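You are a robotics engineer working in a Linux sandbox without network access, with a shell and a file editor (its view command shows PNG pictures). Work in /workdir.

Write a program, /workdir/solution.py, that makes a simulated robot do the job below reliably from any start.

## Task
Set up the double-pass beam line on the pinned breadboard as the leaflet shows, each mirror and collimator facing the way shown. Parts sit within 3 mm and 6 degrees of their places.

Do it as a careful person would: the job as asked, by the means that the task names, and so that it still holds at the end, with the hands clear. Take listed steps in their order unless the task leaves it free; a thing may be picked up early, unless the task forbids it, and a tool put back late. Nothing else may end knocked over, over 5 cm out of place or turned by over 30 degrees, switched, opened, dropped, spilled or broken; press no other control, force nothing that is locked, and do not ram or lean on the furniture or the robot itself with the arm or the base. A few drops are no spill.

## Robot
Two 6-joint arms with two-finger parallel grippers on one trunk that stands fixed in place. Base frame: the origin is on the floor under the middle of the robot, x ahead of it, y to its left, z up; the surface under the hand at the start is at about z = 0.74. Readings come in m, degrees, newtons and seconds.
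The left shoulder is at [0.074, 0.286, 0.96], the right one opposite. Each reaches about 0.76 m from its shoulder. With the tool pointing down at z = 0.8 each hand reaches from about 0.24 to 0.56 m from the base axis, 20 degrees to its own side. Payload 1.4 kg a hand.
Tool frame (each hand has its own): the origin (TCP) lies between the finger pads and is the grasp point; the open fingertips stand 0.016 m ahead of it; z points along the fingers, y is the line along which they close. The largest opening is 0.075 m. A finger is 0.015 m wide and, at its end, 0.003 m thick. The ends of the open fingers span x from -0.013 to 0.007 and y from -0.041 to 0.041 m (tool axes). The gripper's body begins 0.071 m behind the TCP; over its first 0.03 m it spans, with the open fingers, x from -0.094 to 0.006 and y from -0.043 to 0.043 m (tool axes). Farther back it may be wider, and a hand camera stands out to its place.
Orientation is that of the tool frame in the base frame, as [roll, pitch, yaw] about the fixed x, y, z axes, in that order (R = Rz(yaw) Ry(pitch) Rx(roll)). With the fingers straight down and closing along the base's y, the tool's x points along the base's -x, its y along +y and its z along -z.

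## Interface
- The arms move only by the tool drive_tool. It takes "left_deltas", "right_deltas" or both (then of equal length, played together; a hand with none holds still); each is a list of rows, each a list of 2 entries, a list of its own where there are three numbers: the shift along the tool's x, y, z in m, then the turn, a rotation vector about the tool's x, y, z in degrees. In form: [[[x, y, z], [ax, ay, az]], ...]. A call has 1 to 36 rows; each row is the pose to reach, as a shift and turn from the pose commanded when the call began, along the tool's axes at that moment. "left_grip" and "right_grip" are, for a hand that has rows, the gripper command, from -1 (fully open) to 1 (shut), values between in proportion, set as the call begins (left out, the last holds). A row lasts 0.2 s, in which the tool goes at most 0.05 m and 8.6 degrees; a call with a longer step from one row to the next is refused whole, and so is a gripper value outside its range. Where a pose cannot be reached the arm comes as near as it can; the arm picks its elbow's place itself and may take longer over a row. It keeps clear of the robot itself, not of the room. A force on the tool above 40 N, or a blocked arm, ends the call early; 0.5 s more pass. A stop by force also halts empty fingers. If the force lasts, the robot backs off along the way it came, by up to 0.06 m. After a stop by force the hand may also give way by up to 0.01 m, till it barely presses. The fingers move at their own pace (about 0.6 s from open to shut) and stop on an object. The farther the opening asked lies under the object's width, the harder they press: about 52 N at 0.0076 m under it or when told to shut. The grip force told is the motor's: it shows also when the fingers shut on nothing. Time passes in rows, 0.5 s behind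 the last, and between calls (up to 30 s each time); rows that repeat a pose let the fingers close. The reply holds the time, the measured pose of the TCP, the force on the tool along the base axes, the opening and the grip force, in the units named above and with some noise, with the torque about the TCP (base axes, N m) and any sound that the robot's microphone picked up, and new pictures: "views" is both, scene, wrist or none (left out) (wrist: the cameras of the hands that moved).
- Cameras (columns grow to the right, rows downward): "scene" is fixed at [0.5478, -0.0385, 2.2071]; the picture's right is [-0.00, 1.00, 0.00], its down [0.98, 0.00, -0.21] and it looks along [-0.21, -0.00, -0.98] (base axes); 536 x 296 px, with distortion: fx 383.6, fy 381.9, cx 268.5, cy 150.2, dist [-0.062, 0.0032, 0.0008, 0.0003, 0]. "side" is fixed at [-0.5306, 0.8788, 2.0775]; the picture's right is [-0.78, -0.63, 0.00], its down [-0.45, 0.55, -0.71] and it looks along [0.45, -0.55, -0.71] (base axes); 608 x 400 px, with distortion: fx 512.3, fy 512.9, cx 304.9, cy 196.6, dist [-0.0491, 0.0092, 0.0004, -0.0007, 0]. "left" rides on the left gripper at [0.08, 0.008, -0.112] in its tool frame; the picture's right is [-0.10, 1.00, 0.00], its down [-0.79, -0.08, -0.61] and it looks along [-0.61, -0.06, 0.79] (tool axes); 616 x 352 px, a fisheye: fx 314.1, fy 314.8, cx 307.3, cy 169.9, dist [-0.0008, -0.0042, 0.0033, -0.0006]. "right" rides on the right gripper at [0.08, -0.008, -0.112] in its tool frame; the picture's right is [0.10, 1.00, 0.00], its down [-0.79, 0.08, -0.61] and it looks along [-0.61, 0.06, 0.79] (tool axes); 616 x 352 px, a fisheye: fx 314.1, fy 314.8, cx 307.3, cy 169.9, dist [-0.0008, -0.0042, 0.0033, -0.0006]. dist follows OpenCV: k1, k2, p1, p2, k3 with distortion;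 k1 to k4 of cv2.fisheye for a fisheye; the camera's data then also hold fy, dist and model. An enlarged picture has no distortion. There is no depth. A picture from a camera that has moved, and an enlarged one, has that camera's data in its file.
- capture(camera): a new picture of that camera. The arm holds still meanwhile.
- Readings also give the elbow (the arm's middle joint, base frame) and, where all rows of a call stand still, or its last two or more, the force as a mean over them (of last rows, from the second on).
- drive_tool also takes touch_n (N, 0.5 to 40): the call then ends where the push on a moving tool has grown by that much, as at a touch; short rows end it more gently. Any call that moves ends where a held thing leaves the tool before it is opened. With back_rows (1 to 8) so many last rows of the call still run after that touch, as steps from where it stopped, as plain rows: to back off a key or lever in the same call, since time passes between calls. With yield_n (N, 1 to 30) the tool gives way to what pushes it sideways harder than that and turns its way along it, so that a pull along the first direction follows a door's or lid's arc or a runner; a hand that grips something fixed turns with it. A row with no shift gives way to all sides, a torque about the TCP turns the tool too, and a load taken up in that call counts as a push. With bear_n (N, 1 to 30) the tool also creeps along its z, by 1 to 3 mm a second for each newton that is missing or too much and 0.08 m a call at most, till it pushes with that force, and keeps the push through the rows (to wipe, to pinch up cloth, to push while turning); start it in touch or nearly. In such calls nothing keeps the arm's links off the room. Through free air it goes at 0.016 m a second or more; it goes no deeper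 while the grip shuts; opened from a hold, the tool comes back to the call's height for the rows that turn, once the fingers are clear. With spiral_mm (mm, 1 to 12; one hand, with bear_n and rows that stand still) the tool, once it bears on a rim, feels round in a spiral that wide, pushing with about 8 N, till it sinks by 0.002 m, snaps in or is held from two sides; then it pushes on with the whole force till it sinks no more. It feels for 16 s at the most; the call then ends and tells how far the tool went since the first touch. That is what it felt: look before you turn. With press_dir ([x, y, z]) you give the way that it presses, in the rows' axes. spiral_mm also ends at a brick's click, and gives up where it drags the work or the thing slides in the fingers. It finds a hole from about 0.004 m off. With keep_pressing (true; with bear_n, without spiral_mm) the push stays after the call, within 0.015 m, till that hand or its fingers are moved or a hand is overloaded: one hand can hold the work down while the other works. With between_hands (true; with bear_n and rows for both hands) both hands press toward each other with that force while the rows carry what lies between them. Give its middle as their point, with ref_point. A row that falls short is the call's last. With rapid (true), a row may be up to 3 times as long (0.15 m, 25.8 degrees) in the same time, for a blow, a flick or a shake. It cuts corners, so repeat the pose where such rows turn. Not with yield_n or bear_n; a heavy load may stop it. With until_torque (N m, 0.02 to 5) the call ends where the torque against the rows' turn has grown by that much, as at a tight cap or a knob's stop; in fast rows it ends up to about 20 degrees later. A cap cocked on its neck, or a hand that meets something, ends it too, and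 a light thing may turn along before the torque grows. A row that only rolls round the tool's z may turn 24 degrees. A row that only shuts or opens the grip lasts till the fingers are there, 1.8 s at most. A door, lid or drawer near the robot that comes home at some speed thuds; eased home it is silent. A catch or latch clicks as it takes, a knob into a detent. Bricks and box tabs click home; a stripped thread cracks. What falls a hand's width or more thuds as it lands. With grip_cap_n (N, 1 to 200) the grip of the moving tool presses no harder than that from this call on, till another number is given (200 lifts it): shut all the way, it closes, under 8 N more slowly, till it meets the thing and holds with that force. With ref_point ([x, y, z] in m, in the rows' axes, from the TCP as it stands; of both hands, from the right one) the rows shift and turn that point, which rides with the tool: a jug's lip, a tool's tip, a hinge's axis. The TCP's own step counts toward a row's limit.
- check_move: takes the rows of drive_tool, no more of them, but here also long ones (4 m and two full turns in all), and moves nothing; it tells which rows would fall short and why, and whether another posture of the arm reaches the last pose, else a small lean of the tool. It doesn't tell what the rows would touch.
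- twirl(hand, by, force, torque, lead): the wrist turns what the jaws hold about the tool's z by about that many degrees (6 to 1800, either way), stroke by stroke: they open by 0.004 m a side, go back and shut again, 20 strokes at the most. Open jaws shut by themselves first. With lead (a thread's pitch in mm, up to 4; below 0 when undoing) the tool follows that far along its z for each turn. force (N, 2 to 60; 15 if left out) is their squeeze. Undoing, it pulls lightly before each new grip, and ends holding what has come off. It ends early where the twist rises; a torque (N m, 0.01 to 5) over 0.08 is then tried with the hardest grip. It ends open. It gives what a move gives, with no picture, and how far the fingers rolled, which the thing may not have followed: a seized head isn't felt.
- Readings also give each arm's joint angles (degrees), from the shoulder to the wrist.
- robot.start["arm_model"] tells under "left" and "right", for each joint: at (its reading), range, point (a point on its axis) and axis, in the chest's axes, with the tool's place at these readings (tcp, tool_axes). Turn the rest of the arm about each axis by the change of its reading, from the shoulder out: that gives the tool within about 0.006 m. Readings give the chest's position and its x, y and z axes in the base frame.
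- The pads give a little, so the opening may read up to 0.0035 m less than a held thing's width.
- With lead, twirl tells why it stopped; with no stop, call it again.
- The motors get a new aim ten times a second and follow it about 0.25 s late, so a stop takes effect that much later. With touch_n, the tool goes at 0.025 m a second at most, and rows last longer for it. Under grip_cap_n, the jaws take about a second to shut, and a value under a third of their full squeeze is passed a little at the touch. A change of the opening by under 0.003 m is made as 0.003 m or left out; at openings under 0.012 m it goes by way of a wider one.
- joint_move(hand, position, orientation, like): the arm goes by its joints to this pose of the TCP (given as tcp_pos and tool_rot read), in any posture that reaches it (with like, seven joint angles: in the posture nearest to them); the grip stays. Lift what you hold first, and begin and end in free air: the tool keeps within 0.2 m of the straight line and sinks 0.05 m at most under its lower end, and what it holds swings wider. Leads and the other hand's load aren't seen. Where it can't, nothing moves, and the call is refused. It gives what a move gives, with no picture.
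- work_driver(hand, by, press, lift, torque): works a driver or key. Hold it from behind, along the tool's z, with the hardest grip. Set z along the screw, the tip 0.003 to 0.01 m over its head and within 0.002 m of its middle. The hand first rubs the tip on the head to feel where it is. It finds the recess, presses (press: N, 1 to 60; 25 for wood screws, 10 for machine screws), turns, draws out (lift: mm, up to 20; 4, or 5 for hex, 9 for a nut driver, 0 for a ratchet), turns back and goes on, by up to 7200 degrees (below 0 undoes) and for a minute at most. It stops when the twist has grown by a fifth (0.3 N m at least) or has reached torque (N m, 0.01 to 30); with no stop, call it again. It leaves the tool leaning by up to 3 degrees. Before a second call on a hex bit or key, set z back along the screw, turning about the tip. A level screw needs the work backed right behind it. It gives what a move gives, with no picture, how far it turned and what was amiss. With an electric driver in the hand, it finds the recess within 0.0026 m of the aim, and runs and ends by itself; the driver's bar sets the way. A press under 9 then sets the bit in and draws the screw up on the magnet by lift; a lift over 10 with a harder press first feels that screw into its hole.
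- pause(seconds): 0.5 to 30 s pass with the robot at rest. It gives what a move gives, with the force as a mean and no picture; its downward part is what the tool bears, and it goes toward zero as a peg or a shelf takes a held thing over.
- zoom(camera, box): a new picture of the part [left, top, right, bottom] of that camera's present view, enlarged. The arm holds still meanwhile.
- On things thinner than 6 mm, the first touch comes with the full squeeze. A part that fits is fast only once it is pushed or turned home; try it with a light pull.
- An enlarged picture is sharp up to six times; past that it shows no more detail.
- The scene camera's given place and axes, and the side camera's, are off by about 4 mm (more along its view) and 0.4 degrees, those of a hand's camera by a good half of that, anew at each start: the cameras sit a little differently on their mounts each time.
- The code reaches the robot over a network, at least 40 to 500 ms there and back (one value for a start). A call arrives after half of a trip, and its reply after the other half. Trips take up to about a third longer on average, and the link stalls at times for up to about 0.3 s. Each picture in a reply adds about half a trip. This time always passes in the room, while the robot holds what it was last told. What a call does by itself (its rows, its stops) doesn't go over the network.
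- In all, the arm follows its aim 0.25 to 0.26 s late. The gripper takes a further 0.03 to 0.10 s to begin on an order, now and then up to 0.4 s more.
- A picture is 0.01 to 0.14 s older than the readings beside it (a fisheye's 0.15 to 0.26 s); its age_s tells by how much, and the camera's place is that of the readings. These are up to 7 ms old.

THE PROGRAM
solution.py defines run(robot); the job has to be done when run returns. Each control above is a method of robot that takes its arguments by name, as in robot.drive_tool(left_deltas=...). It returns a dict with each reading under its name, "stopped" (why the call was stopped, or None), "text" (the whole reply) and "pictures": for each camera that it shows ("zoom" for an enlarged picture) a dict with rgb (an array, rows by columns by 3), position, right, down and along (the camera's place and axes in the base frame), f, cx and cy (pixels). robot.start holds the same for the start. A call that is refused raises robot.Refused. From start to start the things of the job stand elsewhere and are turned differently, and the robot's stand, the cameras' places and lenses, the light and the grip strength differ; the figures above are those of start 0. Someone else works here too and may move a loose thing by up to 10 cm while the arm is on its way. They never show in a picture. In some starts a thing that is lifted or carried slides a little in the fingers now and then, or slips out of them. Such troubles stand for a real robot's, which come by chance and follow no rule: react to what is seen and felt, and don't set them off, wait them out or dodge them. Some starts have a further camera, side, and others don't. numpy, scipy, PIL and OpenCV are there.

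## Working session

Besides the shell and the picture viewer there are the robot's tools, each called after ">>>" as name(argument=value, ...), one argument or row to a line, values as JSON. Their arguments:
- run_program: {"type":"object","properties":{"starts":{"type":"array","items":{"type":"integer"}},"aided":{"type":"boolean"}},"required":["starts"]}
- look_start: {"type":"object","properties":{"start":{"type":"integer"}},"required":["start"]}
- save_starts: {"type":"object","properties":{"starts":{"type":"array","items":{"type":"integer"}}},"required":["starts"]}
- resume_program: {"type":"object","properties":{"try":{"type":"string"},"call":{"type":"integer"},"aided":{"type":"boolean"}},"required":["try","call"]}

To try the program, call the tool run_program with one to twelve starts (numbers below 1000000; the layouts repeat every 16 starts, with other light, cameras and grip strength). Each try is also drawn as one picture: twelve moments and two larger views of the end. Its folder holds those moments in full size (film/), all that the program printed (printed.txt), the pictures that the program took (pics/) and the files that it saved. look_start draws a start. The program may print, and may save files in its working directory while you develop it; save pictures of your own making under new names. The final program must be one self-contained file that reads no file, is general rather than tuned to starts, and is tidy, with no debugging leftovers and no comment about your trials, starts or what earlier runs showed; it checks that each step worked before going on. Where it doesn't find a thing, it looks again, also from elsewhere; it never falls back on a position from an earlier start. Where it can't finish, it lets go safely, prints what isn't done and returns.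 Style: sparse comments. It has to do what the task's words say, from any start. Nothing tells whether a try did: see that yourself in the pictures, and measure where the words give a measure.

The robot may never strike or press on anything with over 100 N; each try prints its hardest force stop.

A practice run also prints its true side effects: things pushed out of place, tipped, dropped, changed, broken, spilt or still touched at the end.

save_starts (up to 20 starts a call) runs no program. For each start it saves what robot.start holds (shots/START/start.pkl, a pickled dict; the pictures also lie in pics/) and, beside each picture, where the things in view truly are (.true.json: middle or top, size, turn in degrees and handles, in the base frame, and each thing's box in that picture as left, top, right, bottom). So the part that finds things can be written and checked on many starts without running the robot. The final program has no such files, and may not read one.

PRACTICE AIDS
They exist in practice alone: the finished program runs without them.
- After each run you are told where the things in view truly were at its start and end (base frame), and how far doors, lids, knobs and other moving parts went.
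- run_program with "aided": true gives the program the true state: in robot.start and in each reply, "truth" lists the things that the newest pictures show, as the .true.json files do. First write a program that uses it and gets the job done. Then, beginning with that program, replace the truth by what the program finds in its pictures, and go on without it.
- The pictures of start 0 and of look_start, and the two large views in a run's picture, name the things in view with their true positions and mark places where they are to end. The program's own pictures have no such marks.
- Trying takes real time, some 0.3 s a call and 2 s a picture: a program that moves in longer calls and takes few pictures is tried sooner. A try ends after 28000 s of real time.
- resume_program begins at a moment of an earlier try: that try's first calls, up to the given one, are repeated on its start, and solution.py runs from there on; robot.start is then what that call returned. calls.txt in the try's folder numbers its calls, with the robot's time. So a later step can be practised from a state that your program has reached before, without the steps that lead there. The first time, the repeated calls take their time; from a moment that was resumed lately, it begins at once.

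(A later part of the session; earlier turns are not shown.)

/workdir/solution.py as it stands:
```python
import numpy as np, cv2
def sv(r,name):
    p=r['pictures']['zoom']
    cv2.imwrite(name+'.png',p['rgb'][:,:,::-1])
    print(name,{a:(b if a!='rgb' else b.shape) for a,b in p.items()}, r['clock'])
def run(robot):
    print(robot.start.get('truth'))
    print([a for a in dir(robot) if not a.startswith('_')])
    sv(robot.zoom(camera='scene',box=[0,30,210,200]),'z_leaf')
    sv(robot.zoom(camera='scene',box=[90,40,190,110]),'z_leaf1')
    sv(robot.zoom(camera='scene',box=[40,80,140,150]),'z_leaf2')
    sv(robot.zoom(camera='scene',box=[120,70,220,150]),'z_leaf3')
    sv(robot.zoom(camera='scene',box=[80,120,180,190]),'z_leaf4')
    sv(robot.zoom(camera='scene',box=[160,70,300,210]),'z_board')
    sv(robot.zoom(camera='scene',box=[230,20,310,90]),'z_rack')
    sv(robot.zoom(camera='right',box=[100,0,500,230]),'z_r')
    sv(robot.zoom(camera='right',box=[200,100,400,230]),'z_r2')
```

```bash
cd /workdir; sed -i "s/, r\['clock'\])/, r.keys(), r['text'])/; s/print(robot.start.get('truth'))/pass/" solution.py; ls -R runs/003_start6; ls
```

```text
runs/003_start6:
calls.txt
film
film.png
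pics
printed.txt
solution.py
z_leaf.png

runs/003_start6/film:
00_0s.png
01_0s.png
02_0s.png
03_0s.png
04_0s.png
05_0s.png
06_1s.png
07_1s.png
08_1s.png
09_1s.png
10_1s.png
11_1s.png

runs/003_start6/pics:
000_left.json
000_left.png
000_right.json
000_right.png
000_scene.json
000_scene.png
000_side.json
000_side.png
001_zoom.json
001_zoom.png
lay.py
m_left.png
m_right.png
m_scene.png
m_side.png
pics
runs
shots
solution.py
start0
```

>>> run_program(
  starts=[6],
  aided=true,
)

```text
start 6: the program ran to its end; ended at 5 s after 9 calls; force stops 0; side effects: none; picture: runs/004_start6/film.png
truly, at the start (base frame, m): input collimator middle [0.468, -0.06, 0.763], turned -131.0 degrees; isolator middle [0.727, 0.093, 0.762], turned 106.0 degrees; splitter block middle [0.388, -0.1, 0.762], turned -108.0 degrees; modulator middle [0.396, -0.279, 0.766], turned -36.0 degrees; iris mount middle [0.406, 0.078, 0.767], turned 79.0 degrees; end mirror middle [0.496, 0.187, 0.763], turned -175.0 degrees; folding mirror middle [0.482, -0.375, 0.763], turned -132.0 degrees; shutter block middle [0.572, 0.195, 0.763], turned 110.0 degrees; output collimator middle [0.477, -0.148, 0.763], turned -129.0 degrees; slotted holder middle [0.473, 0.05, 0.757], turned -158.0 degrees; slotted holder middle [0.461, 0.274, 0.757], turned -116.0 degrees; slotted holder middle [0.666, 0.173, 0.757], turned -104.0 degrees; slotted holder middle [0.393, -0.186, 0.757], turned 93.0 degrees; half-wave plate middle [0.639, -0.374, 0.77], turned -90.0 degrees; framed lens middle [0.639, -0.326, 0.77], turned -90.0 degrees; quarter-wave plate middle [0.567, -0.326, 0.77], turned -90.0 degrees
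truly, at the end (base frame, m): input collimator middle [0.468, -0.06, 0.763], turned -131.0 degrees; isolator middle [0.727, 0.093, 0.762], turned 106.0 degrees; splitter block middle [0.388, -0.1, 0.762], turned -108.0 degrees; modulator middle [0.396, -0.279, 0.766], turned -36.0 degrees; iris mount middle [0.406, 0.078, 0.767], turned 79.0 degrees; end mirror middle [0.496, 0.187, 0.763], turned -175.0 degrees; folding mirror middle [0.482, -0.375, 0.763], turned -132.0 degrees; shutter block middle [0.572, 0.195, 0.763], turned 110.0 degrees; output collimator middle [0.477, -0.148, 0.763], turned -129.0 degrees; slotted holder middle [0.473, 0.05, 0.757], turned -158.0 degrees; slotted holder middle [0.461, 0.274, 0.757], turned -116.0 degrees; slotted holder middle [0.666, 0.173, 0.757], turned -104.0 degrees; slotted holder middle [0.393, -0.186, 0.757], turned 93.0 degrees; half-wave plate middle [0.639, -0.374, 0.77], turned -90.0 degrees; framed lens middle [0.639, -0.326, 0.77], turned -90.0 degrees; quarter-wave plate middle [0.567, -0.326, 0.77], turned -90.0 degrees
imes; it has an f, cx and cy of its own
z_leaf3 {'position': array([0.3182, 0.2279, 1.7593]), 'right': array([-0.8996, -0.4366,  0.    ]), 'down': array([-0.4162,  0.8575, -0.3024]), 'along': array([ 0.1321, -0.2721, -0.9532]), 'f': 1224.6, 'cx': 626.0, 'cy': 294.1, 'age_s': 0.056, 'rgb': (294, 536, 3)} dict_keys(['stopped', 'text', '3.59 times; it has an f, cx and cy of its own', 'truth', 'pictures']) 3.59 times; it has an f, cx and cy of its own
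z_leaf4 {'position': array([0.3182, 0.2279, 1.7593]), 'right': array([-0.8996, -0.4366,  0.    ]), 'down': array([-0.4162,  0.8575, -0.3024]), 'along': array([ 0.1321, -0.2721, -0.9532]), 'f': 1394.4, 'cx': 842.8, 'cy': 127.0, 'age_s': 0.107, 'rgb': (294, 536, 3)} dict_keys(['stopped', 'text', '4.09 times; it has an f, cx and cy of its own', 'truth', 'pictures']) 4.09 times; it has an f, cx and cy of its own
z_board {'position': array([0.3182, 0.2279, 1.7593]), 'right': array([-0.8996, -0.4366,  0.    ]), 'down': array([-0.4162,  0.8575, -0.3024]), 'along': array([ 0.1321, -0.2721, -0.9532]), 'f': 705.3, 'cx': 348.5, 'cy': 168.3, 'age_s': 0.091, 'rgb': (294, 536, 3)} dict_keys(['stopped', 'text', '2.07 times; it has an f, cx and cy of its own', 'truth', 'pictures']) 2.07 times; it has an f, cx and cy of its own
z_rack {'position': array([0.3182, 0.2279, 1.7593]), 'right': array([-0.8996, -0.4366,  0.    ]), 'down': array([-0.4162,  0.8575, -0.3024]), 'along': array([ 0.1321, -0.2721, -0.9532]), 'f': 1397.7, 'cx': 261.8, 'cy': 541.9, 'age_s': 0.085, 'rgb': (294, 536, 3)} dict_keys(['stopped', 'text', '4.10 times; it has an f, cx and cy of its own', 'truth', 'pictures']) 4.10 times; it has an f, cx and cy of its own
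z_r {'position': array([ 0.2759, -0.2877,  1.0678]), 'right': array([-0.1015,  0.9947,  0.0164]), 'down': array([0.7779, 0.0691, 0.6247]), 'along': array([ 0.6202,  0.0762, -0.7807]), 'f': 364.5, 'cx': 323.5, 'cy': 398.6, 'age_s': 0.18, 'rgb': (616, 616, 3)} dict_keys(['stopped', 'text', '1.16 times; it has an f, cx and cy of its own', 'truth', 'pictures']) 1.16 times; it has an f, cx and cy of its own
z_r2 {'position': array([ 0.2759, -0.2877,  1.0678]), 'right': array([-0.1015,  0.9947,  0.0164]), 'down': array([0.7779, 0.0691, 0.6247]), 'along': array([ 0.6202,  0.0762, -0.7807]), 'f': 918.0, 'cx': 332.0, 'cy': 323.4, 'age_s': 0.194, 'rgb': (616, 616, 3)} dict_keys(['stopped', 'text', '2.92 times; it has an f, cx and cy of its own', 'truth', 'pictures']) 2.92 times; it has an f, cx and cy of its own
```

```bash
cd /workdir/runs/004_start6; cat calls.txt; python3 - <<'E'
import cv2,numpy as np
ims=[cv2.imread(f'{n}.png') for n in ['z_leaf','z_leaf1','z_leaf2','z_leaf3','z_leaf4','z_board','z_rack','z_rack']]
ims=[cv2.resize(i,None,fx=1.7,fy=1.7,interpolation=cv2.INTER_CUBIC) for i in ims]
cv2.imwrite('/workdir/v.png',np.vstack([np.hstack(ims[i*2:i*2+2]) for i in range(4)]))
cv2.imwrite('/workdir/v2.png',np.hstack([cv2.imread('z_r.png'),cv2.imread('z_r2.png')]))
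E
```

```text
1 0.2 s zoom
2 0.8 s zoom
3 1.3 s zoom
4 1.8 s zoom
5 2.3 s zoom
6 2.8 s zoom
7 3.4 s zoom
8 3.9 s zoom
9 4.4 s zoom
```

View /workdir/v.png

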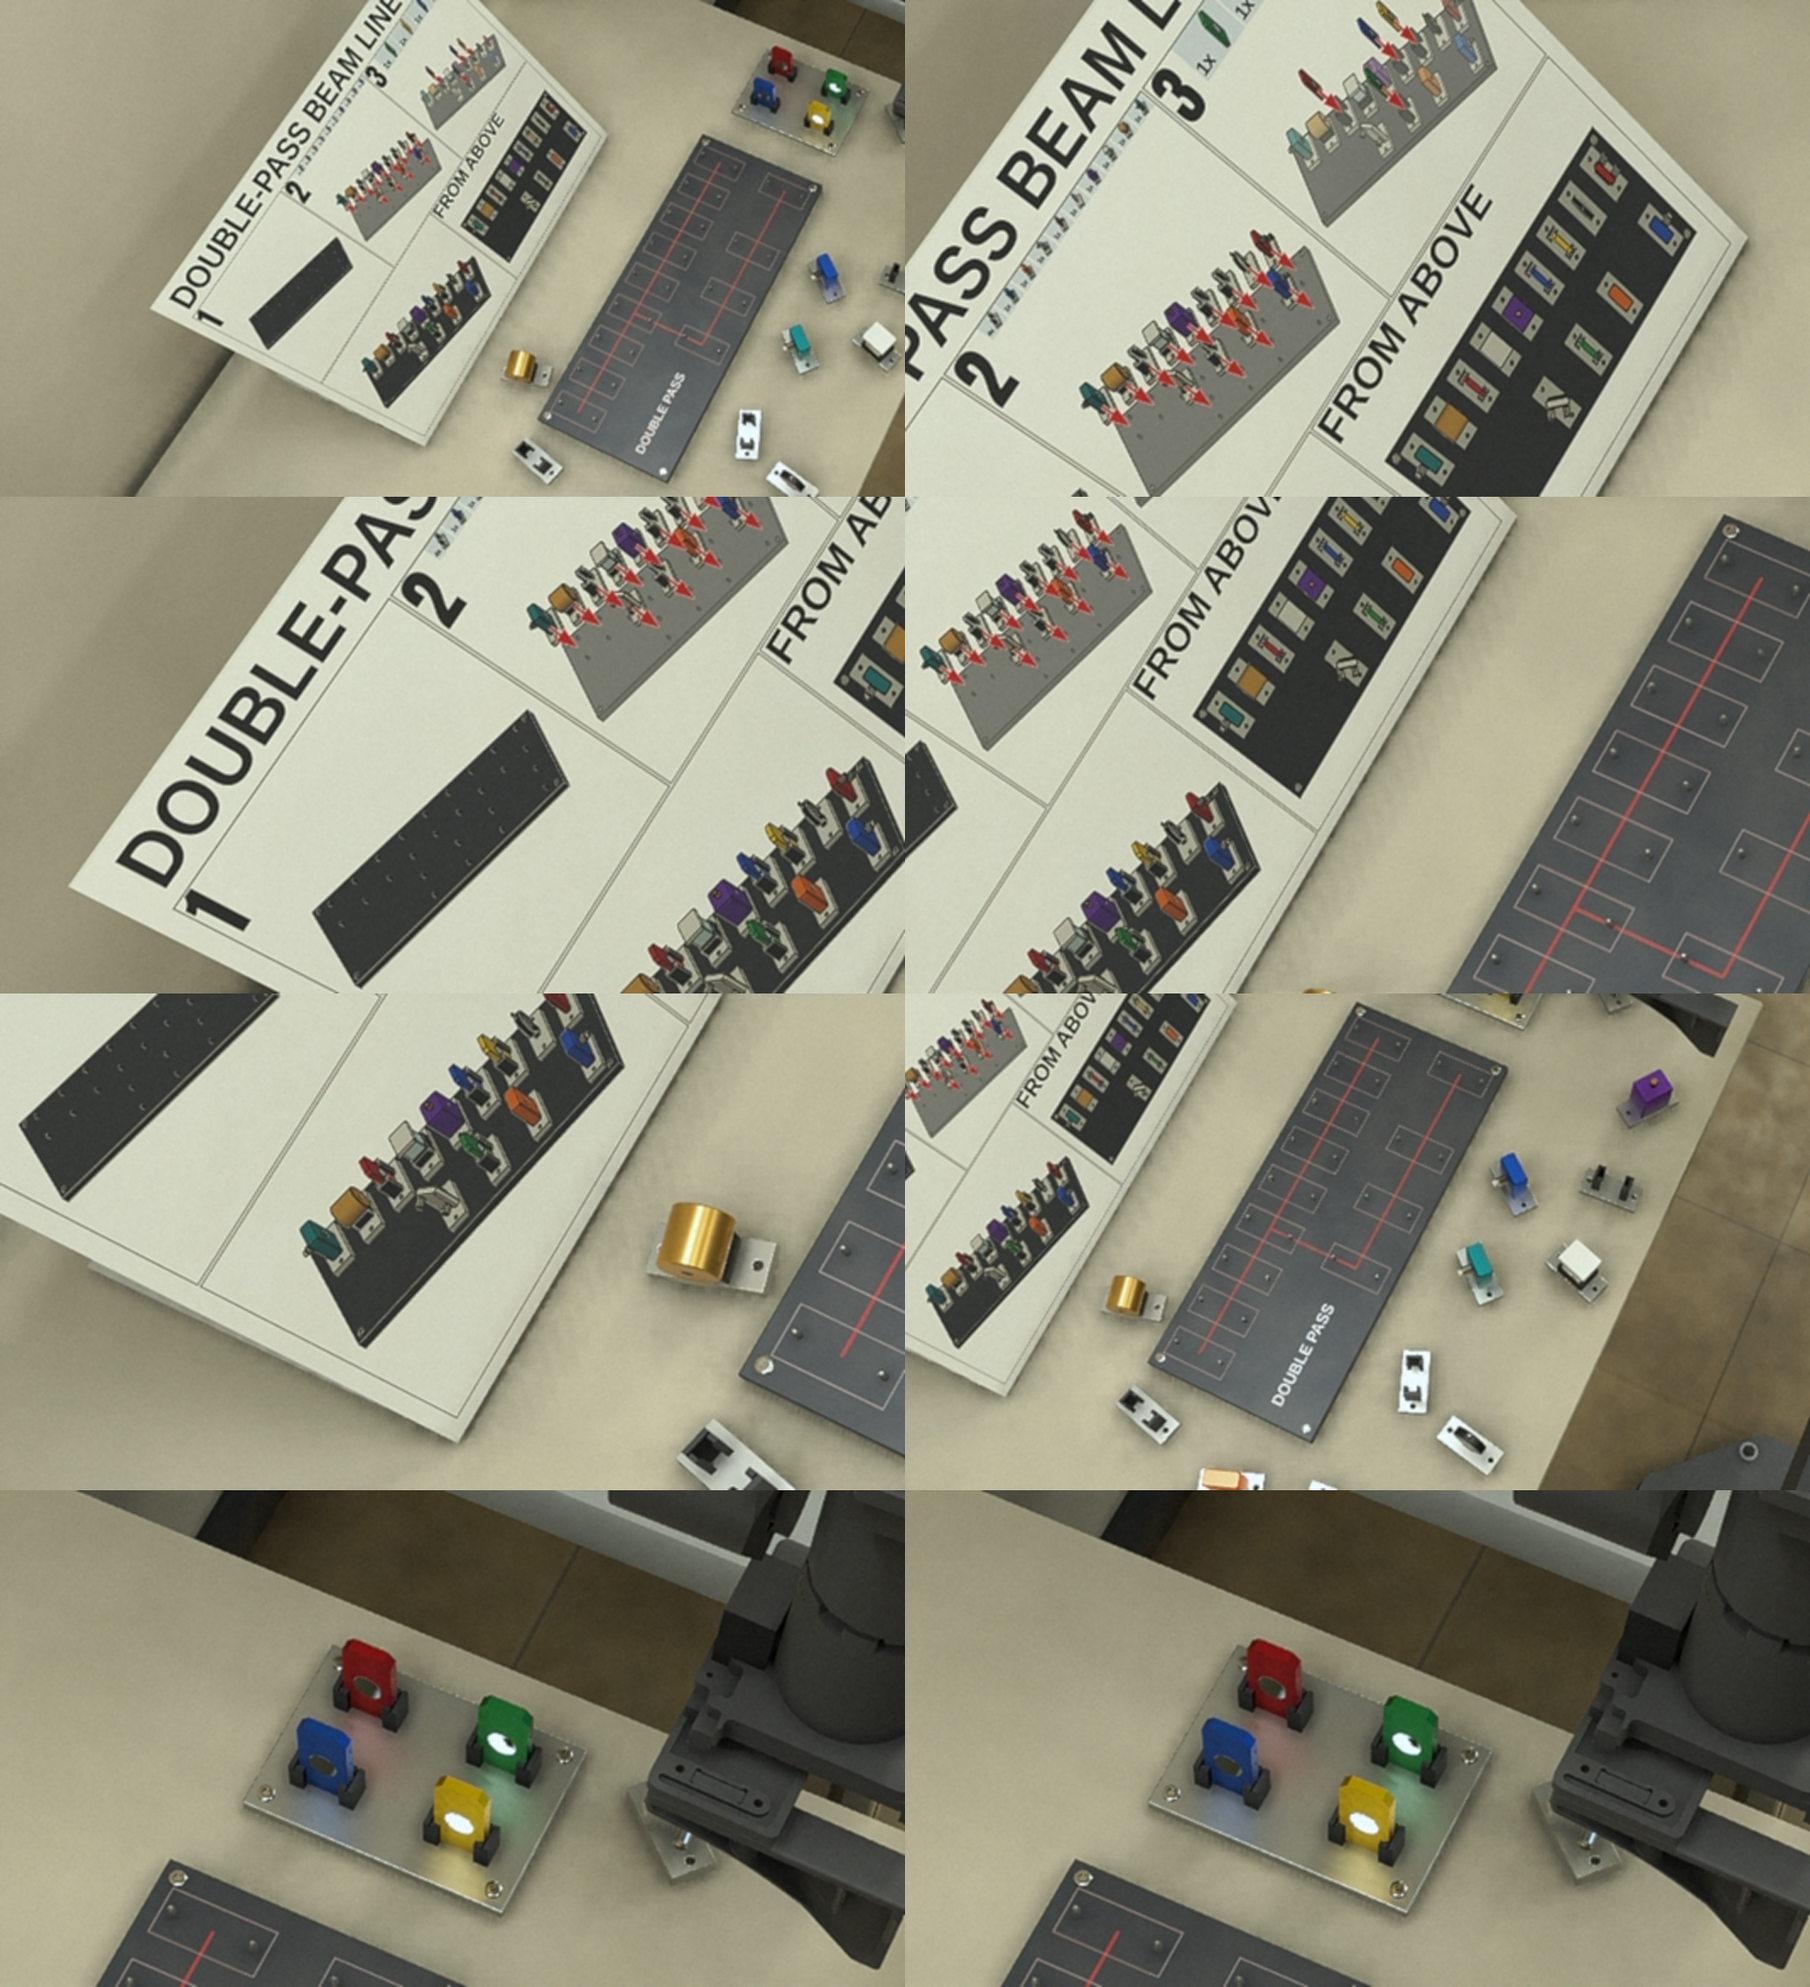

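View /workdir/v2.png

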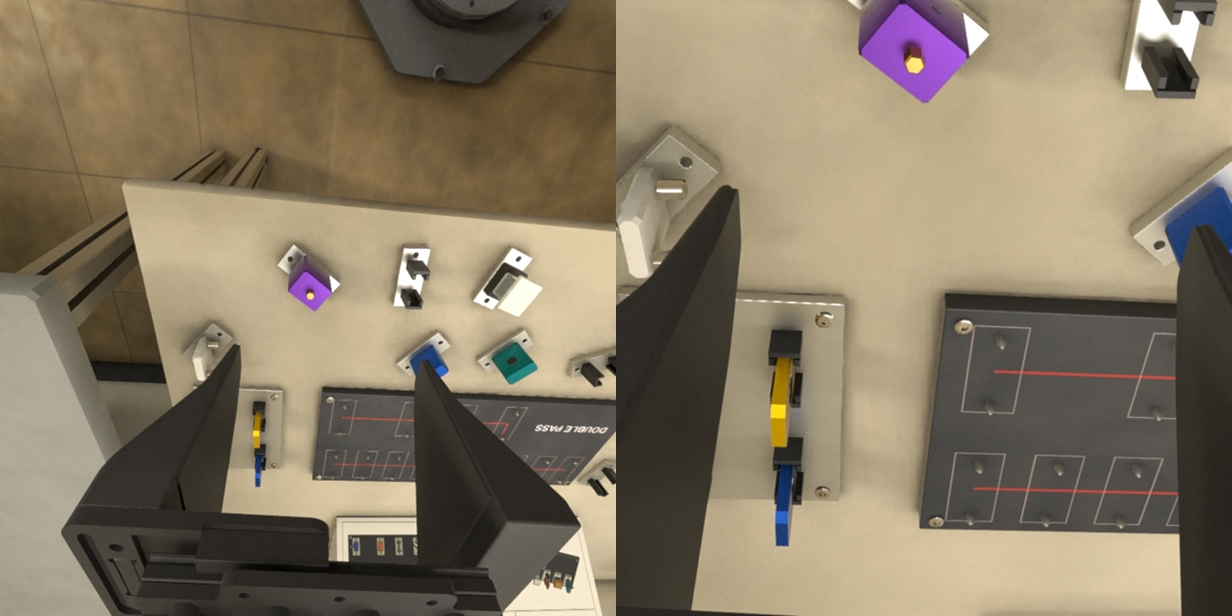

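View /workdir/runs/004_start6/film.png

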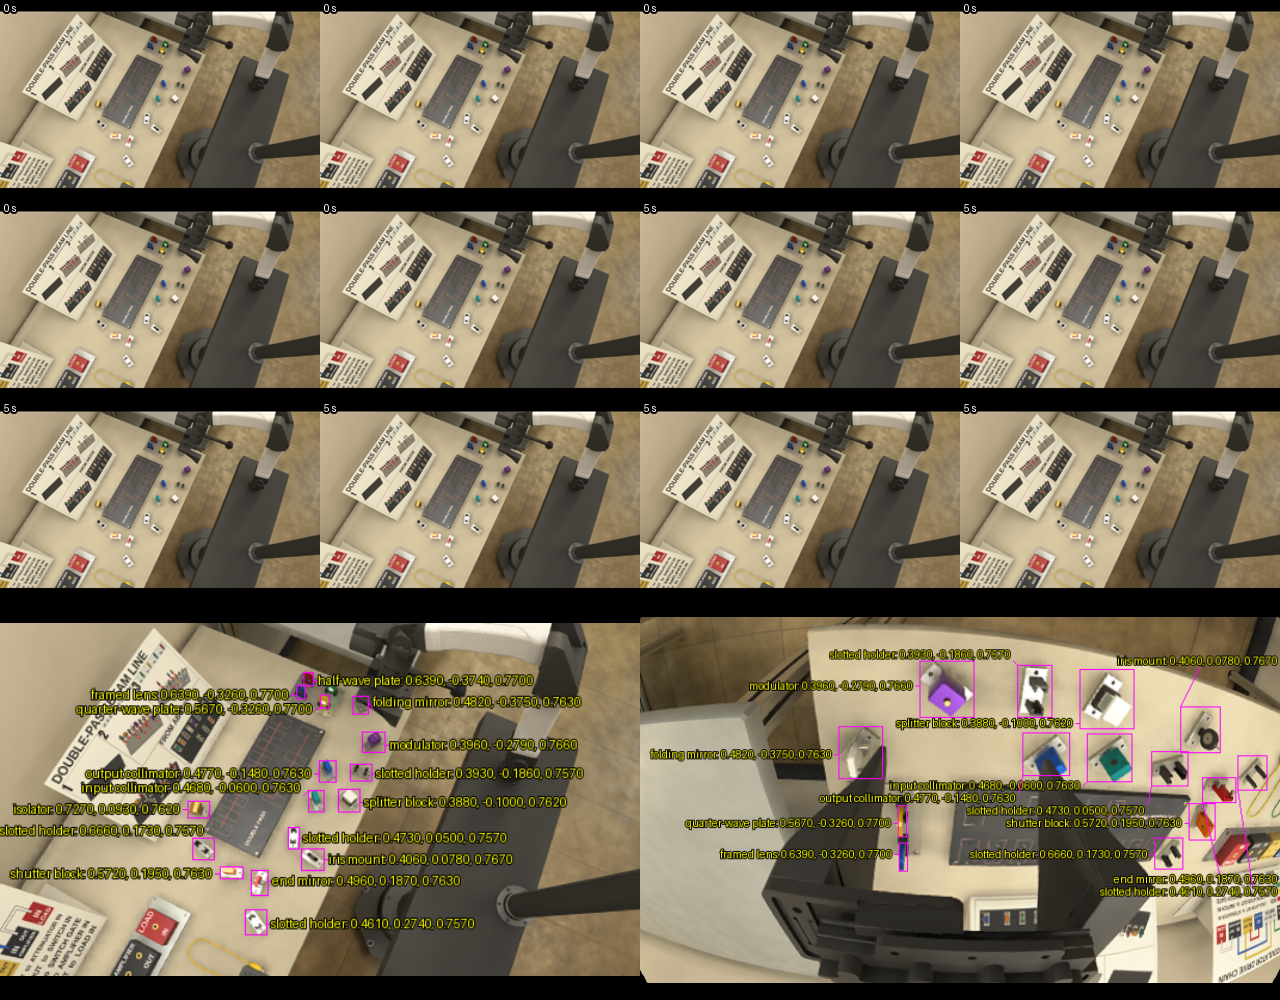

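```bash
mkdir -p /workdir/dev; cd /workdir/dev; pip list 2>/dev/null | head -40; which gcc g++ cc; cat > kin0.py <<'E'
import pickle,numpy as np
from scipy.spatial.transform import Rotation as Ro
np.set_printoptions(precision=4,suppress=True,linewidth=150)
for s in [0,6,9]:
  st=pickle.load(open(f'../shots/{s}/start.pkl','rb'))
  for h in ['left','right']:
    m=st['arm_model'][h]
    idx=[0,1,3,4,5,6]
    P=np.array(m['point'])[idx];A=np.array(m['axis'])[idx];at=np.array(m['at'])[idx]
    ref=np.array([0,0,90,0,90,0])
    T=np.eye(4); Ps=[];As=[]
    for p,a,d in zip(P,A,ref-at):
        a=a/np.linalg.norm(a)
        Ps.append(T[:3,:3]@p+T[:3,3]);As.append(T[:3,:3]@a)
        R=Ro.from_rotvec(a*np.radians(d)).as_matrix();M=np.eye(4);M[:3,:3]=R;M[:3,3]=p-R@p
        T=T@M
    print(s,h);print(np.hstack([Ps,As]));print(T[:3,:3]@m['tcp']+T[:3,3]);print(T[:3,:3]@np.array(m['tool_axes']).T)
    print(Ro.from_euler('xyz',st[h+'_tool_rot'],degrees=True).as_matrix().T.round(4).tolist(), m['tool_axes'])
E
python3 kin0.py | head -48
```

```text
0 left
[[ 0.06    0.3    -0.0409  0.      0.     -1.    ]
 [ 0.08    0.2999  0.     -0.0001  1.      0.    ]
 [ 0.08    0.2999  0.264  -0.0001  1.     -0.    ]
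 [ 0.325   0.3     0.324  -0.0001  1.     -0.    ]
 [ 0.399   0.3     0.3635  0.0001  0.      1.    ]
 [ 0.4343  0.3     0.324  -1.     -0.      0.    ]]
[0.5653 0.3    0.28  ]
[[-0.0001 -0.      1.    ]
 [ 0.0001  1.      0.    ]
 [-1.      0.     -0.    ]]
[[-0.9996, 0.0157, -0.0227], [0.0156, 0.9999, 0.0035], [0.0227, 0.0031, -0.9997]] [[-0.9996, 0.0161, -0.0235], [0.016, 0.9999, 0.004], [0.0236, 0.0036, -0.9997]]
0 right
[[ 0.06   -0.3    -0.0409  0.      0.      1.    ]
 [ 0.08   -0.3    -0.      0.0001  1.      0.    ]
 [ 0.08   -0.3     0.264   0.0001  1.     -0.    ]
 [ 0.325  -0.3     0.324   0.0001  1.     -0.    ]
 [ 0.399  -0.3     0.3634 -0.0001 -0.     -1.    ]
 [ 0.4343 -0.3001  0.3239  1.     -0.0001 -0.0001]]
[ 0.5653 -0.3     0.2799]
[[-0.0001  0.      1.    ]
 [ 0.      1.     -0.0001]
 [-1.      0.     -0.0001]]
[[-1.0, -0.0052, -0.007], [-0.0054, 0.9997, 0.0244], [0.0069, 0.0245, -0.9997]] [[-1.0, -0.0057, -0.0077], [-0.0059, 0.9997, 0.0239], [0.0076, 0.0239, -0.9997]]
6 left
[[ 0.06    0.3    -0.0409  0.      0.     -1.    ]
 [ 0.08    0.3     0.     -0.      1.      0.    ]
 [ 0.08    0.2999  0.2639 -0.      1.     -0.    ]
 [ 0.325   0.3     0.324  -0.      1.     -0.    ]
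 [ 0.399   0.3001  0.3635  0.0001 -0.      1.    ]
 [ 0.4344  0.3     0.324  -1.      0.      0.0001]]
[0.5654 0.3001 0.28  ]
[[-0.0002 -0.      1.    ]
 [ 0.      1.     -0.    ]
 [-1.      0.     -0.0001]]
[[-0.9995, -0.0122, 0.0279], [-0.0121, 0.9999, 0.0035], [-0.028, 0.0031, -0.9996]] [[-0.9995, -0.0123, 0.0284], [-0.0122, 0.9999, 0.004], [-0.0284, 0.0036, -0.9996]]
6 right
[[ 0.06   -0.3    -0.0409  0.      0.      1.    ]
 [ 0.08   -0.3     0.     -0.      1.      0.    ]
 [ 0.08   -0.2999  0.264  -0.      1.      0.    ]
 [ 0.325  -0.3     0.324  -0.      1.      0.    ]
 [ 0.399  -0.3     0.3635 -0.0001 -0.     -1.    ]
 [ 0.4343 -0.3     0.324   1.      0.0001 -0.0001]]
[ 0.5654 -0.3     0.2799]
[[-0.0001 -0.0001  1.    ]
 [ 0.0001  1.      0.0001]
 [-1.      0.     -0.0001]]
[[-0.9999, -0.0052, -0.014], [-0.0055, 0.9998, 0.0175], [0.0139, 0.0175, -0.9998]] [[-0.9999, -0.0052, -0.014], [-0.0055, 0.9998, 0.0172], [0.0139, 0.0173, -0.9998]]which: no gcc in (/usr/local/sbin:/usr/local/bin:/usr/sbin:/usr/bin:/sbin:/bin)
which: no g++ in (/usr/local/sbin:/usr/local/bin:/usr/sbin:/usr/bin:/sbin:/bin)
which: no cc in (/usr/local/sbin:/usr/local/bin:/usr/sbin:/usr/bin:/sbin:/bin)
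```

```bash
cd /workdir/dev; cat > kin.py <<'E'
import numpy as np
from scipy.spatial.transform import Rotation as Ro
SIDE={'left':1.0,'right':-1.0}
UP,FORE,FORE_OFF=0.264,float(np.hypot(0.245,0.06)),float(np.arctan2(0.06,0.245))
LO=np.array([-148,-88,2,-88,2,-118.]);HI=np.array([173,118,175,88,178,118.])
def ik(hand,R,p,z0=0.96):
    """returns joints (deg) as the robot reads them and the stretch margin"""
    s=SIDE[hand]
    w=p-0.044*R[:,0]-0.1663*R[:,2]-np.array([0.06,0.3*s,z0])
    az=np.arctan2(w[1],w[0]); er=np.array([np.cos(az),np.sin(az),0]); et=np.array([-np.sin(az),np.cos(az),0])
    z=R[:,2]; lat=z@et; zr,zz=z@er,z[2]; n=np.hypot(zr,zz); u=(zr*er+np.array([0,0,zz]))/n
    pitch=np.arctan2(-zz,zr)
    r=w@er-0.02-0.074*zr/n; h=w[2]-0.074*zz/n
    d=np.hypot(r,h); margin=UP+FORE-d
    c=np.clip((UP**2+d*d-FORE**2)/(2*UP*d),-1,1); e=np.arccos(np.clip((UP**2+FORE**2-d*d)/(2*UP*FORE),-1,1))
    q2=np.pi/2-np.arctan2(h,r)-np.arccos(c)
    q3=np.pi-e+FORE_OFF
    q4=pitch-q2-(q3-np.pi/2)
    q5=np.pi/2+s*np.arcsin(lat)
    x0=np.cross(et,u); y0=np.cross(z,x0)
    q6=-s*np.arctan2(R[:,0]@y0,R[:,0]@x0)
    return np.degrees([-s*az,q2,q3,q4,q5,q6]),margin
def tool(yaw,lean=0,side=0):
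    return Ro.from_euler('z',yaw,degrees=True).as_matrix()@Ro.from_euler('y',-lean,degrees=True).as_matrix()@Ro.from_euler('x',side,degrees=True).as_matrix()@np.diag([-1.,1,-1])
if __name__=='__main__':
    import pickle
    np.set_printoptions(precision=3,suppress=True,linewidth=150)
    for s in [0,6,9]:
        st=pickle.load(open(f'../shots/{s}/start.pkl','rb'))
        for h in SIDE:
            print(ik(h,Ro.from_euler('xyz',st[h+'_tool_rot'],degrees=True).as_matrix(),np.array(st[h+'_tcp_pos'])),st[h+'_joint angles'])
    def minlean(h,p,yaw,m=0.012):
        for l in sorted(range(-60,61,2),key=abs):
            q,mg=ik(h,tool(yaw,l),p)
            if mg>m and np.all(q>LO+3) and np.all(q<HI-3): return l
        return None
    for x in [0.44,0.49,0.54,0.59,0.64]:
        for y in [0,-0.05,-0.1,-0.15,-0.2]:
            print(x,y,[(yaw,minlean('right',np.array([x,y,0.78]),yaw)) for yaw in (0,90,-90,180)])
E
python3 kin.py
```

```text
(array([44.563, 17.19 , 89.221, 72.787, 91.042, 43.658]), np.float64(0.10788068009673718)) [44.6, 17.2, 0.0, 89.2, 72.7, 91.1, 43.7]
(array([13.564,  9.769, 93.18 , 76.341, 88.729, 13.267]), np.float64(0.11902878612785639)) [13.6, 9.8, 0.0, 93.2, 76.3, 88.8, 13.3]
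(array([-15.977,   7.773,  94.6  ,  79.117,  90.614, -15.272]), np.float64(0.1231447180754352)) [-16.0, 7.8, 0.0, 94.5, 79.2, 90.6, -15.3]
(array([ 3.315, 14.592, 93.106, 71.451, 89.043,  3.015]), np.float64(0.11881569196486458)) [3.3, 14.6, 0.0, 93.1, 71.5, 89.1, 3.0]
(array([44.416, 17.67 , 88.883, 72.601, 89.844, 44.014]), np.float64(0.10695208681078916)) [44.4, 17.7, 0.0, 88.9, 72.6, 89.8, 44.0]
(array([-47.555,  22.328,  82.341,  74.095,  91.167, -46.668]), np.float64(0.08967387056870102)) [-47.5, 22.2, 0.0, 82.4, 74.0, 91.1, -46.7]
0.44 0 [(0, 0), (90, 0), (-90, None), (180, None)]
0.44 -0.05 [(0, 0), (90, 0), (-90, -12), (180, None)]
0.44 -0.1 [(0, 0), (90, 0), (-90, 0), (180, None)]
0.44 -0.15 [(0, 0), (90, 0), (-90, 0), (180, None)]
0.44 -0.2 [(0, 0), (90, 0), (-90, 0), (180, None)]
0.49 0 [(0, 12), (90, 14), (-90, None), (180, None)]
0.49 -0.05 [(0, 6), (90, 2), (-90, -2), (180, None)]
0.49 -0.1 [(0, 0), (90, 0), (-90, 0), (180, None)]
0.49 -0.15 [(0, 0), (90, 0), (-90, 0), (180, None)]
0.49 -0.2 [(0, 0), (90, 0), (-90, 0), (180, None)]
0.54 0 [(0, 24), (90, 32), (-90, -14), (180, None)]
0.54 -0.05 [(0, 16), (90, 22), (-90, -2), (180, None)]
0.54 -0.1 [(0, 12), (90, 12), (-90, 0), (180, None)]
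0.54 -0.15 [(0, 8), (90, 0), (-90, 0), (180, None)]
0.54 -0.2 [(0, 4), (90, 0), (-90, 0), (180, None)]
0.59 0 [(0, 36), (90, 60), (-90, None), (180, None)]
0.59 -0.05 [(0, 28), (90, 56), (-90, -52), (180, None)]
0.59 -0.1 [(0, 22), (90, 52), (-90, None), (180, None)]
0.59 -0.15 [(0, 18), (90, 58), (-90, None), (180, None)]
0.59 -0.2 [(0, 16), (90, None), (-90, None), (180, None)]
0.64 0 [(0, 48), (90, None), (-90, None), (180, None)]
0.64 -0.05 [(0, 40), (90, None), (-90, None), (180, None)]
0.64 -0.1 [(0, 34), (90, None), (-90, None), (180, None)]
0.64 -0.15 [(0, 30), (90, None), (-90, None), (180, None)]
0.64 -0.2 [(0, 28), (90, None), (-90, None), (180, None)]
```

```bash
cd /workdir/dev; cat > hx.py <<'E'
import numpy as np, cv2, pickle, time
from scipy.spatial.transform import Rotation as Ro
from kin import *
np.set_printoptions(precision=4,suppress=True,linewidth=170)
CAMP={'left':np.array([0.08,0.008,-0.112]),'right':np.array([0.08,-0.008,-0.112])}
def fish_px(c,P):
    v=np.array([c['right'],c['down'],c['along']])@(np.asarray(P)-c['position'])
    r=np.hypot(v[0],v[1]);th=np.arctan2(r,v[2])
    return np.array([c['cx']+c['f']*th*v[0]/r,c['cy']+c['f']*th*v[1]/r])
class H:
    def __init__(s,robot):
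        s.r=robot;s.last=robot.start;s.cmd={};s.log=[];s.n=0
        for h in SIDE: s.cmd[h]=s.read(h)
    def read(s,h):
        return Ro.from_euler('xyz',s.last[h+'_tool_rot'],degrees=True).as_matrix(),np.array(s.last[h+'_tcp_pos'])
    def jm(s,h,R,p):
        s.last=s.r.joint_move(hand=h,position=[float(v) for v in p],orientation=Ro.from_matrix(R).as_euler('xyz',degrees=True).tolist())
        s.cmd[h]=(R,np.array(p,float));return s.last
    def go(s,h,R,p,step=0.04,ang=7,hold=0,grip=None,**kw):
        R0,p0=s.cmd[h];p=np.array(p,float)
        rv=Ro.from_matrix(R0.T@R).as_rotvec(degrees=True);d=R0.T@(p-p0)
        n=int(max(1,np.ceil(np.linalg.norm(d)/step),np.ceil(np.linalg.norm(rv)/ang)))
        rows=[[(d*k/n).tolist(),(rv*k/n).tolist()] for k in list(range(1,n+1))+[n]*hold]
        a={h+'_deltas':rows}
        if grip is not None:a[h+'_grip']=grip
        s.last=s.r.drive_tool(**a,**kw);s.cmd[h]=(R,p)
        return s.last
    def err(s,h):
        R,p=s.read(h);Rc,pc=s.cmd[h]
        return np.r_[(p-pc)*1000,Ro.from_matrix(R@Rc.T).as_rotvec(degrees=True)].round(2)
    def cam(s,h):
        R,p=s.read(h);sg=-SIDE[h]
        A=np.array([[0.10*sg,1,0],[-0.79,0.08*sg,-0.61],[-0.61,0.06*sg,0.79]])@R.T
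        return dict(position=p+R@CAMP[h],right=A[0],down=A[1],along=A[2],f=314.1,cx=307.3,cy=169.9)
    def zoom(s,h,box,tag,**info):
        t=time.time()
        r=s.r.zoom(camera=h,box=[int(round(b)) for b in box]);p=r['pictures']['zoom']
        s.log.append(dict(tag=tag,cam=h,box=box,pic=p,truth=r.get('truth'),read={k:v for k,v in s.last.items() if k not in('pictures','truth')},cmd=dict(s.cmd),**info))
        s.n+=1;print('zoom',s.n,tag,np.round(box),p['f'],p['cx'],p['cy'],round(time.time()-t,2))
        return p
    def zoom_at(s,h,P,half,tag,**info):
        u=fish_px(s.cam(h),P);u=np.clip(u,[half,min(half,175)],[616-half,352-min(half,175)])
        return s.zoom(h,[u[0]-half,u[1]-min(half,175),u[0]+half,u[1]+min(half,175)],tag,**info)
    def save(s,name='log.pkl'):
        pickle.dump(s.log,open(name,'wb'))
E
cat > ../solution.py <<'E'
import sys; sys.path.insert(0,'/workdir/dev')
from hx import *
def run(robot):
    x=H(robot)
    print(robot.check_move(right_deltas=[[[0,0,0],[0,0,0]]])['text'])
    print(robot.check_move(right_deltas=[[[-0.5,0,0],[0,0,0]]])['text'])
    t=time.time()
    print(x.jm('left',tool(0),[0.3,0.35,0.95])['text'],x.err('left'),time.time()-t)
    x.jm('right',tool(0),[0.40,-0.1,0.92]);print(x.err('right'))
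    print(x.go('right',tool(0),[0.42,-0.07,0.92],hold=2)['text'],x.err('right'))
    x.zoom('right',[0,0,616,352],'full')
    x.zoom('right',[132,0,484,352],'full2')
    x.zoom_at('right',[0.45,-0.07,0.745],110,'board')
    x.go('right',tool(0,20),[0.5,-0.07,0.90],hold=2);print(x.err('right'))
    x.zoom_at('right',[0.45,-0.07,0.745],150,'board')
    x.zoom_at('right',[0.68,-0.14,0.80],60,'leaf')
    x.zoom_at('right',[0.68,0.0,0.80],60,'leaf')
    for y in [0.04,-0.06,-0.16]:
        x.go('right',tool(0,0),[0.47,y,0.83],hold=2);print(x.err('right'),x.last['right_contact_force'])
        x.zoom_at('right',[0.45,y,0.745],130,'board')
    x.go('right',tool(0,10),[0.48,-0.09,0.79],hold=2);print(x.err('right'),x.last['right_contact_force'])
    x.zoom_at('right',[0.47,-0.09,0.745],100,'pins')
    x.zoom_at('right',[0.46,-0.09,0.745],50,'pins')
    for g in [0,-0.4,0.5,1,-1]:
        x.go('right',*x.cmd['right'],hold=3,grip=g);print(g,x.last['right_width'],x.last['right_grasp_force'],x.last['clock'])
        x.zoom('right',[132,0,484,352],'fingers',width=x.last['right_width'])
    x.save()
E
```

```text
(no output)
```

>>> run_program(
  starts=[0],
  aided=true,
)

```text
start 0: the program ran to its end; ended at 23 s after 31 calls; force stops 0; side effects: none; picture: runs/005_start0/film.png
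truly, at the start (base frame, m): input collimator middle [0.378, 0.308, 0.763], turned 151.0 degrees; isolator middle [0.306, 0.056, 0.762], turned -73.0 degrees; splitter block middle [0.293, 0.169, 0.762], turned 0.0 degrees; modulator middle [0.245, -0.396, 0.766], turned -67.0 degrees; iris mount middle [0.57, 0.077, 0.767], turned -5.0 degrees; end mirror middle [0.472, 0.277, 0.763], turned -162.0 degrees; folding mirror middle [0.329, -0.214, 0.763], turned 61.0 degrees; shutter block middle [0.235, -0.036, 0.763], turned -138.0 degrees; output collimator middle [0.319, -0.357, 0.763], turned 174.0 degrees; slotted holder middle [0.385, 0.176, 0.757], turned -15.0 degrees; slotted holder middle [0.467, 0.196, 0.757], turned -153.0 degrees; slotted holder middle [0.246, 0.275, 0.757], turned -73.0 degrees; slotted holder middle [0.277, -0.095, 0.757], turned 80.0 degrees; half-wave plate middle [0.489, -0.374, 0.77], turned -90.0 degrees; framed lens middle [0.489, -0.326, 0.77], turned -90.0 degrees; quarter-wave plate middle [0.417, -0.326, 0.77], turned -90.0 degrees
truly, at the end (base frame, m): input collimator middle [0.378, 0.308, 0.763], turned 151.0 degrees; isolator middle [0.306, 0.056, 0.762], turned -73.0 degrees; splitter block middle [0.293, 0.169, 0.762], turned 0.0 degrees; modulator middle [0.245, -0.396, 0.766], turned -67.0 degrees; iris mount middle [0.57, 0.077, 0.767], turned -5.0 degrees; end mirror middle [0.472, 0.277, 0.763], turned -162.0 degrees; folding mirror middle [0.329, -0.214, 0.763], turned 61.0 degrees; shutter block middle [0.235, -0.036, 0.763], turned -138.0 degrees; output collimator middle [0.319, -0.357, 0.763], turned 174.0 degrees; slotted holder middle [0.385, 0.176, 0.757], turned -15.0 degrees; slotted holder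 middle [0.467, 0.196, 0.757], turned -153.0 degrees; slotted holder middle [0.246, 0.275, 0.757], turned -73.0 degrees; slotted holder middle [0.277, -0.095, 0.757], turned 80.0 degrees; half-wave plate middle [0.489, -0.374, 0.77], turned -90.0 degrees; framed lens middle [0.489, -0.326, 0.77], turned -90.0 degrees; quarter-wave plate middle [0.417, -0.326, 0.77], turned -90.0 degrees
ht_width: 0.075
right_grasp_force: 0.2
right_joint angles: [13.6, 9.8, 0.0, 93.2, 76.3, 88.7, 13.3]
right_elbow: [0.123, -0.2849, 1.22]
chest position: [-0.0001, 0.0001, 0.96]
chest axes: [[1.0, 0.0001, 0.0], [-0.0001, 1.0, 0.0], [0.0, 0.0, 1.0]] [ 0.1   1.   -1.5   1.07  1.52  2.49] 1.0583381652832031
[-8.8  -1.3  -0.3   0.57  1.81  1.69]
clock: 3.9
left_tcp_pos: [0.2996, 0.3524, 0.9484]
left_tool_rot: [179.1, -1.5, -179.4]
left_contact_force: [7.7, 0.8, 2.3]
left_mean force: [7.67, 1.18, 1.98]
left_wrist_torque: [0.07, 0.11, 0.09]
left_width: 0.075
left_grasp_force: 0.0
left_joint angles: [-9.9, 5.3, 0.0, 106.5, 69.5, 91.1, -9.2]
left_elbow: [0.1041, 0.3081, 1.223]
right_tcp_pos: [0.4208, -0.0697, 0.9249]
right_tool_rot: [178.3, 0.7, -179.6]
right_contact_force: [-11.3, -7.4, -4.5]
right_mean force: [-10.41, -6.8, -3.61]
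right_wrist_torque: [0.16, -0.07, 0.09]
right_width: 0.075
right_grasp_force: 0.1
right_joint angles: [29.3, 45.6, 0.0, 53.4, 79.6, 88.9, 28.9]
right_elbow: [0.2421, -0.198, 1.145]
right joints allow a turn about the tool's z of: [90.0, -150.0]
chest position: [-0.0001, 0.0001, 0.96]
chest axes: [[1.0, 0.0, 0.0], [0.0, 1.0, 0.0], [0.0, 0.0, 1.0]] [ 0.8   0.3   4.9   1.7  -0.69  0.41]
zoom 1 full [  0   0 616 352] 143.6 307.8 307.8 0.84
zoom 2 full2 [132   0 484 352] 424.4 306.2 294.2 0.84
zoom 3 board [189.   0. 409. 220.] 753.4 333.4 483.4 0.76
[-6.1   6.7   1.4   1.04  1.    0.07]
zoom 4 board [157.   0. 457. 300.] 528.5 308.7 355.3 0.9
zoom 5 leaf [164. 117. 284. 237.] 1448.3 723.2 271.2 0.75
zoom 6 leaf [289. 125. 409. 245.] 1532.0 90.9 228.4 0.68
[ 22.6  -51.3   37.6    0.26 -12.3    0.62] [3.1, 0.5, 1.0]
zoom 7 board [262.   0. 522. 260.] 561.8 90.4 415.7 0.79
[  3.7  -58.9   14.8   -2.43  -6.69  -0.74] [5.5, 2.7, -2.1]
zoom 8 board [275.   0. 535. 260.] 541.8 62.0 415.4 0.86
[  8.9  -56.2   20.7   -1.55  -7.29  -0.89] [12.2, 3.9, 0.3]
zoom 9 board [269.   0. 529. 260.] 551.3 75.0 415.6 1.11
[ 17.4  -51.7   36.8    0.71  -8.4    0.57] [5.6, 1.2, 2.5]
zoom 10 pins [304.   0. 504. 200.] 736.5 8.4 528.8 0.8
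zoom 11 pins [358.   0. 458. 100.] 1427.3 -228.8 941.0 0.73
0 0.037 0.1 14.9
zoom 12 fingers [132   0 484 352] 424.4 306.2 294.2 0.77
-0.4 0.052 0.1 17.1
zoom 13 fingers [132   0 484 352] 424.4 306.2 294.2 0.99
0.5 0.019 0.1 18.8
zoom 14 fingers [132   0 484 352] 424.4 306.2 294.2 0.81
1 0.0 40.5 20.5
zoom 15 fingers [132   0 484 352] 424.4 306.2 294.2 0.79
-1 0.075 0.1 22.4
zoom 16 fingers [132   0 484 352] 424.4 306.2 294.2 0.78
```

```bash
cd /workdir/runs/005_start0; head -12 printed.txt | cut -c1-600; cat calls.txt; cat > /workdir/dev/mont.py <<'E'
import sys,cv2,numpy as np,glob
def mont(ims,cols,size=None,out='/workdir/v.png'):
    h=max(i.shape[0] for i in ims);w=max(i.shape[1] for i in ims)
    ims=[cv2.copyMakeBorder(i,0,h-i.shape[0],0,w-i.shape[1],cv2.BORDER_CONSTANT) for i in ims]
    if size: ims=[cv2.resize(i,(size,int(size*h/w)),interpolation=cv2.INTER_AREA if size<w else cv2.INTER_CUBIC) for i in ims]
    while len(ims)%cols: ims.append(ims[0]*0)
    cv2.imwrite(out,np.vstack([np.hstack(ims[i:i+cols]) for i in range(0,len(ims),cols)]))
if __name__=='__main__':
    cols=int(sys.argv[1]);size=int(sys.argv[2]);mont([cv2.imread(f) for f in sys.argv[3:]],cols,size)
E
python3 /workdir/dev/mont.py 4 490 pics/*zoom.png
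```

```text
every row is in reach
right hand would fall short: row 1 (row 1: joint 4 at its end (1 is at the shoulder); short by 0.388 m and 0.0 degrees; no clear posture reaches the last pose from here)
clock: 1.6
left_tcp_pos: [0.3001, 0.351, 0.9485]
left_tool_rot: [178.9, -1.5, -177.5]
left_contact_force: [7.9, 0.5, 3.0]
left_wrist_torque: [0.13, 0.12, 0.06]
left_width: 0.075
left_grasp_force: 0.1
left_joint angles: [-9.8, 5.4, 0.0, 106.4, 69.6, 91.3, -7.3]
left_elbow: [0.1041, 0.3081, 1.223]
right_tcp_pos: [0.3263, -0.2215, 0.9832]
1 0.1 s check_move
2 0.2 s check_move
3 1.6 s joint_move
4 2.7 s joint_move
5 3.9 s drive_tool
6 4.0 s zoom
7 4.1 s zoom
8 4.3 s zoom
9 5.9 s drive_tool
10 6.0 s zoom
11 6.2 s zoom
12 6.3 s zoom
13 7.5 s drive_tool
14 7.7 s zoom
15 9.3 s drive_tool
16 9.4 s zoom
17 11.1 s drive_tool
18 11.2 s zoom
19 12.8 s drive_tool
20 12.9 s zoom
21 13.1 s zoom
22 14.9 s drive_tool
23 15.0 s zoom
24 17.1 s drive_tool
25 17.2 s zoom
26 18.8 s drive_tool
27 18.9 s zoom
28 20.5 s drive_tool
29 20.6 s zoom
30 22.4 s drive_tool
31 22.5 s zoom
```

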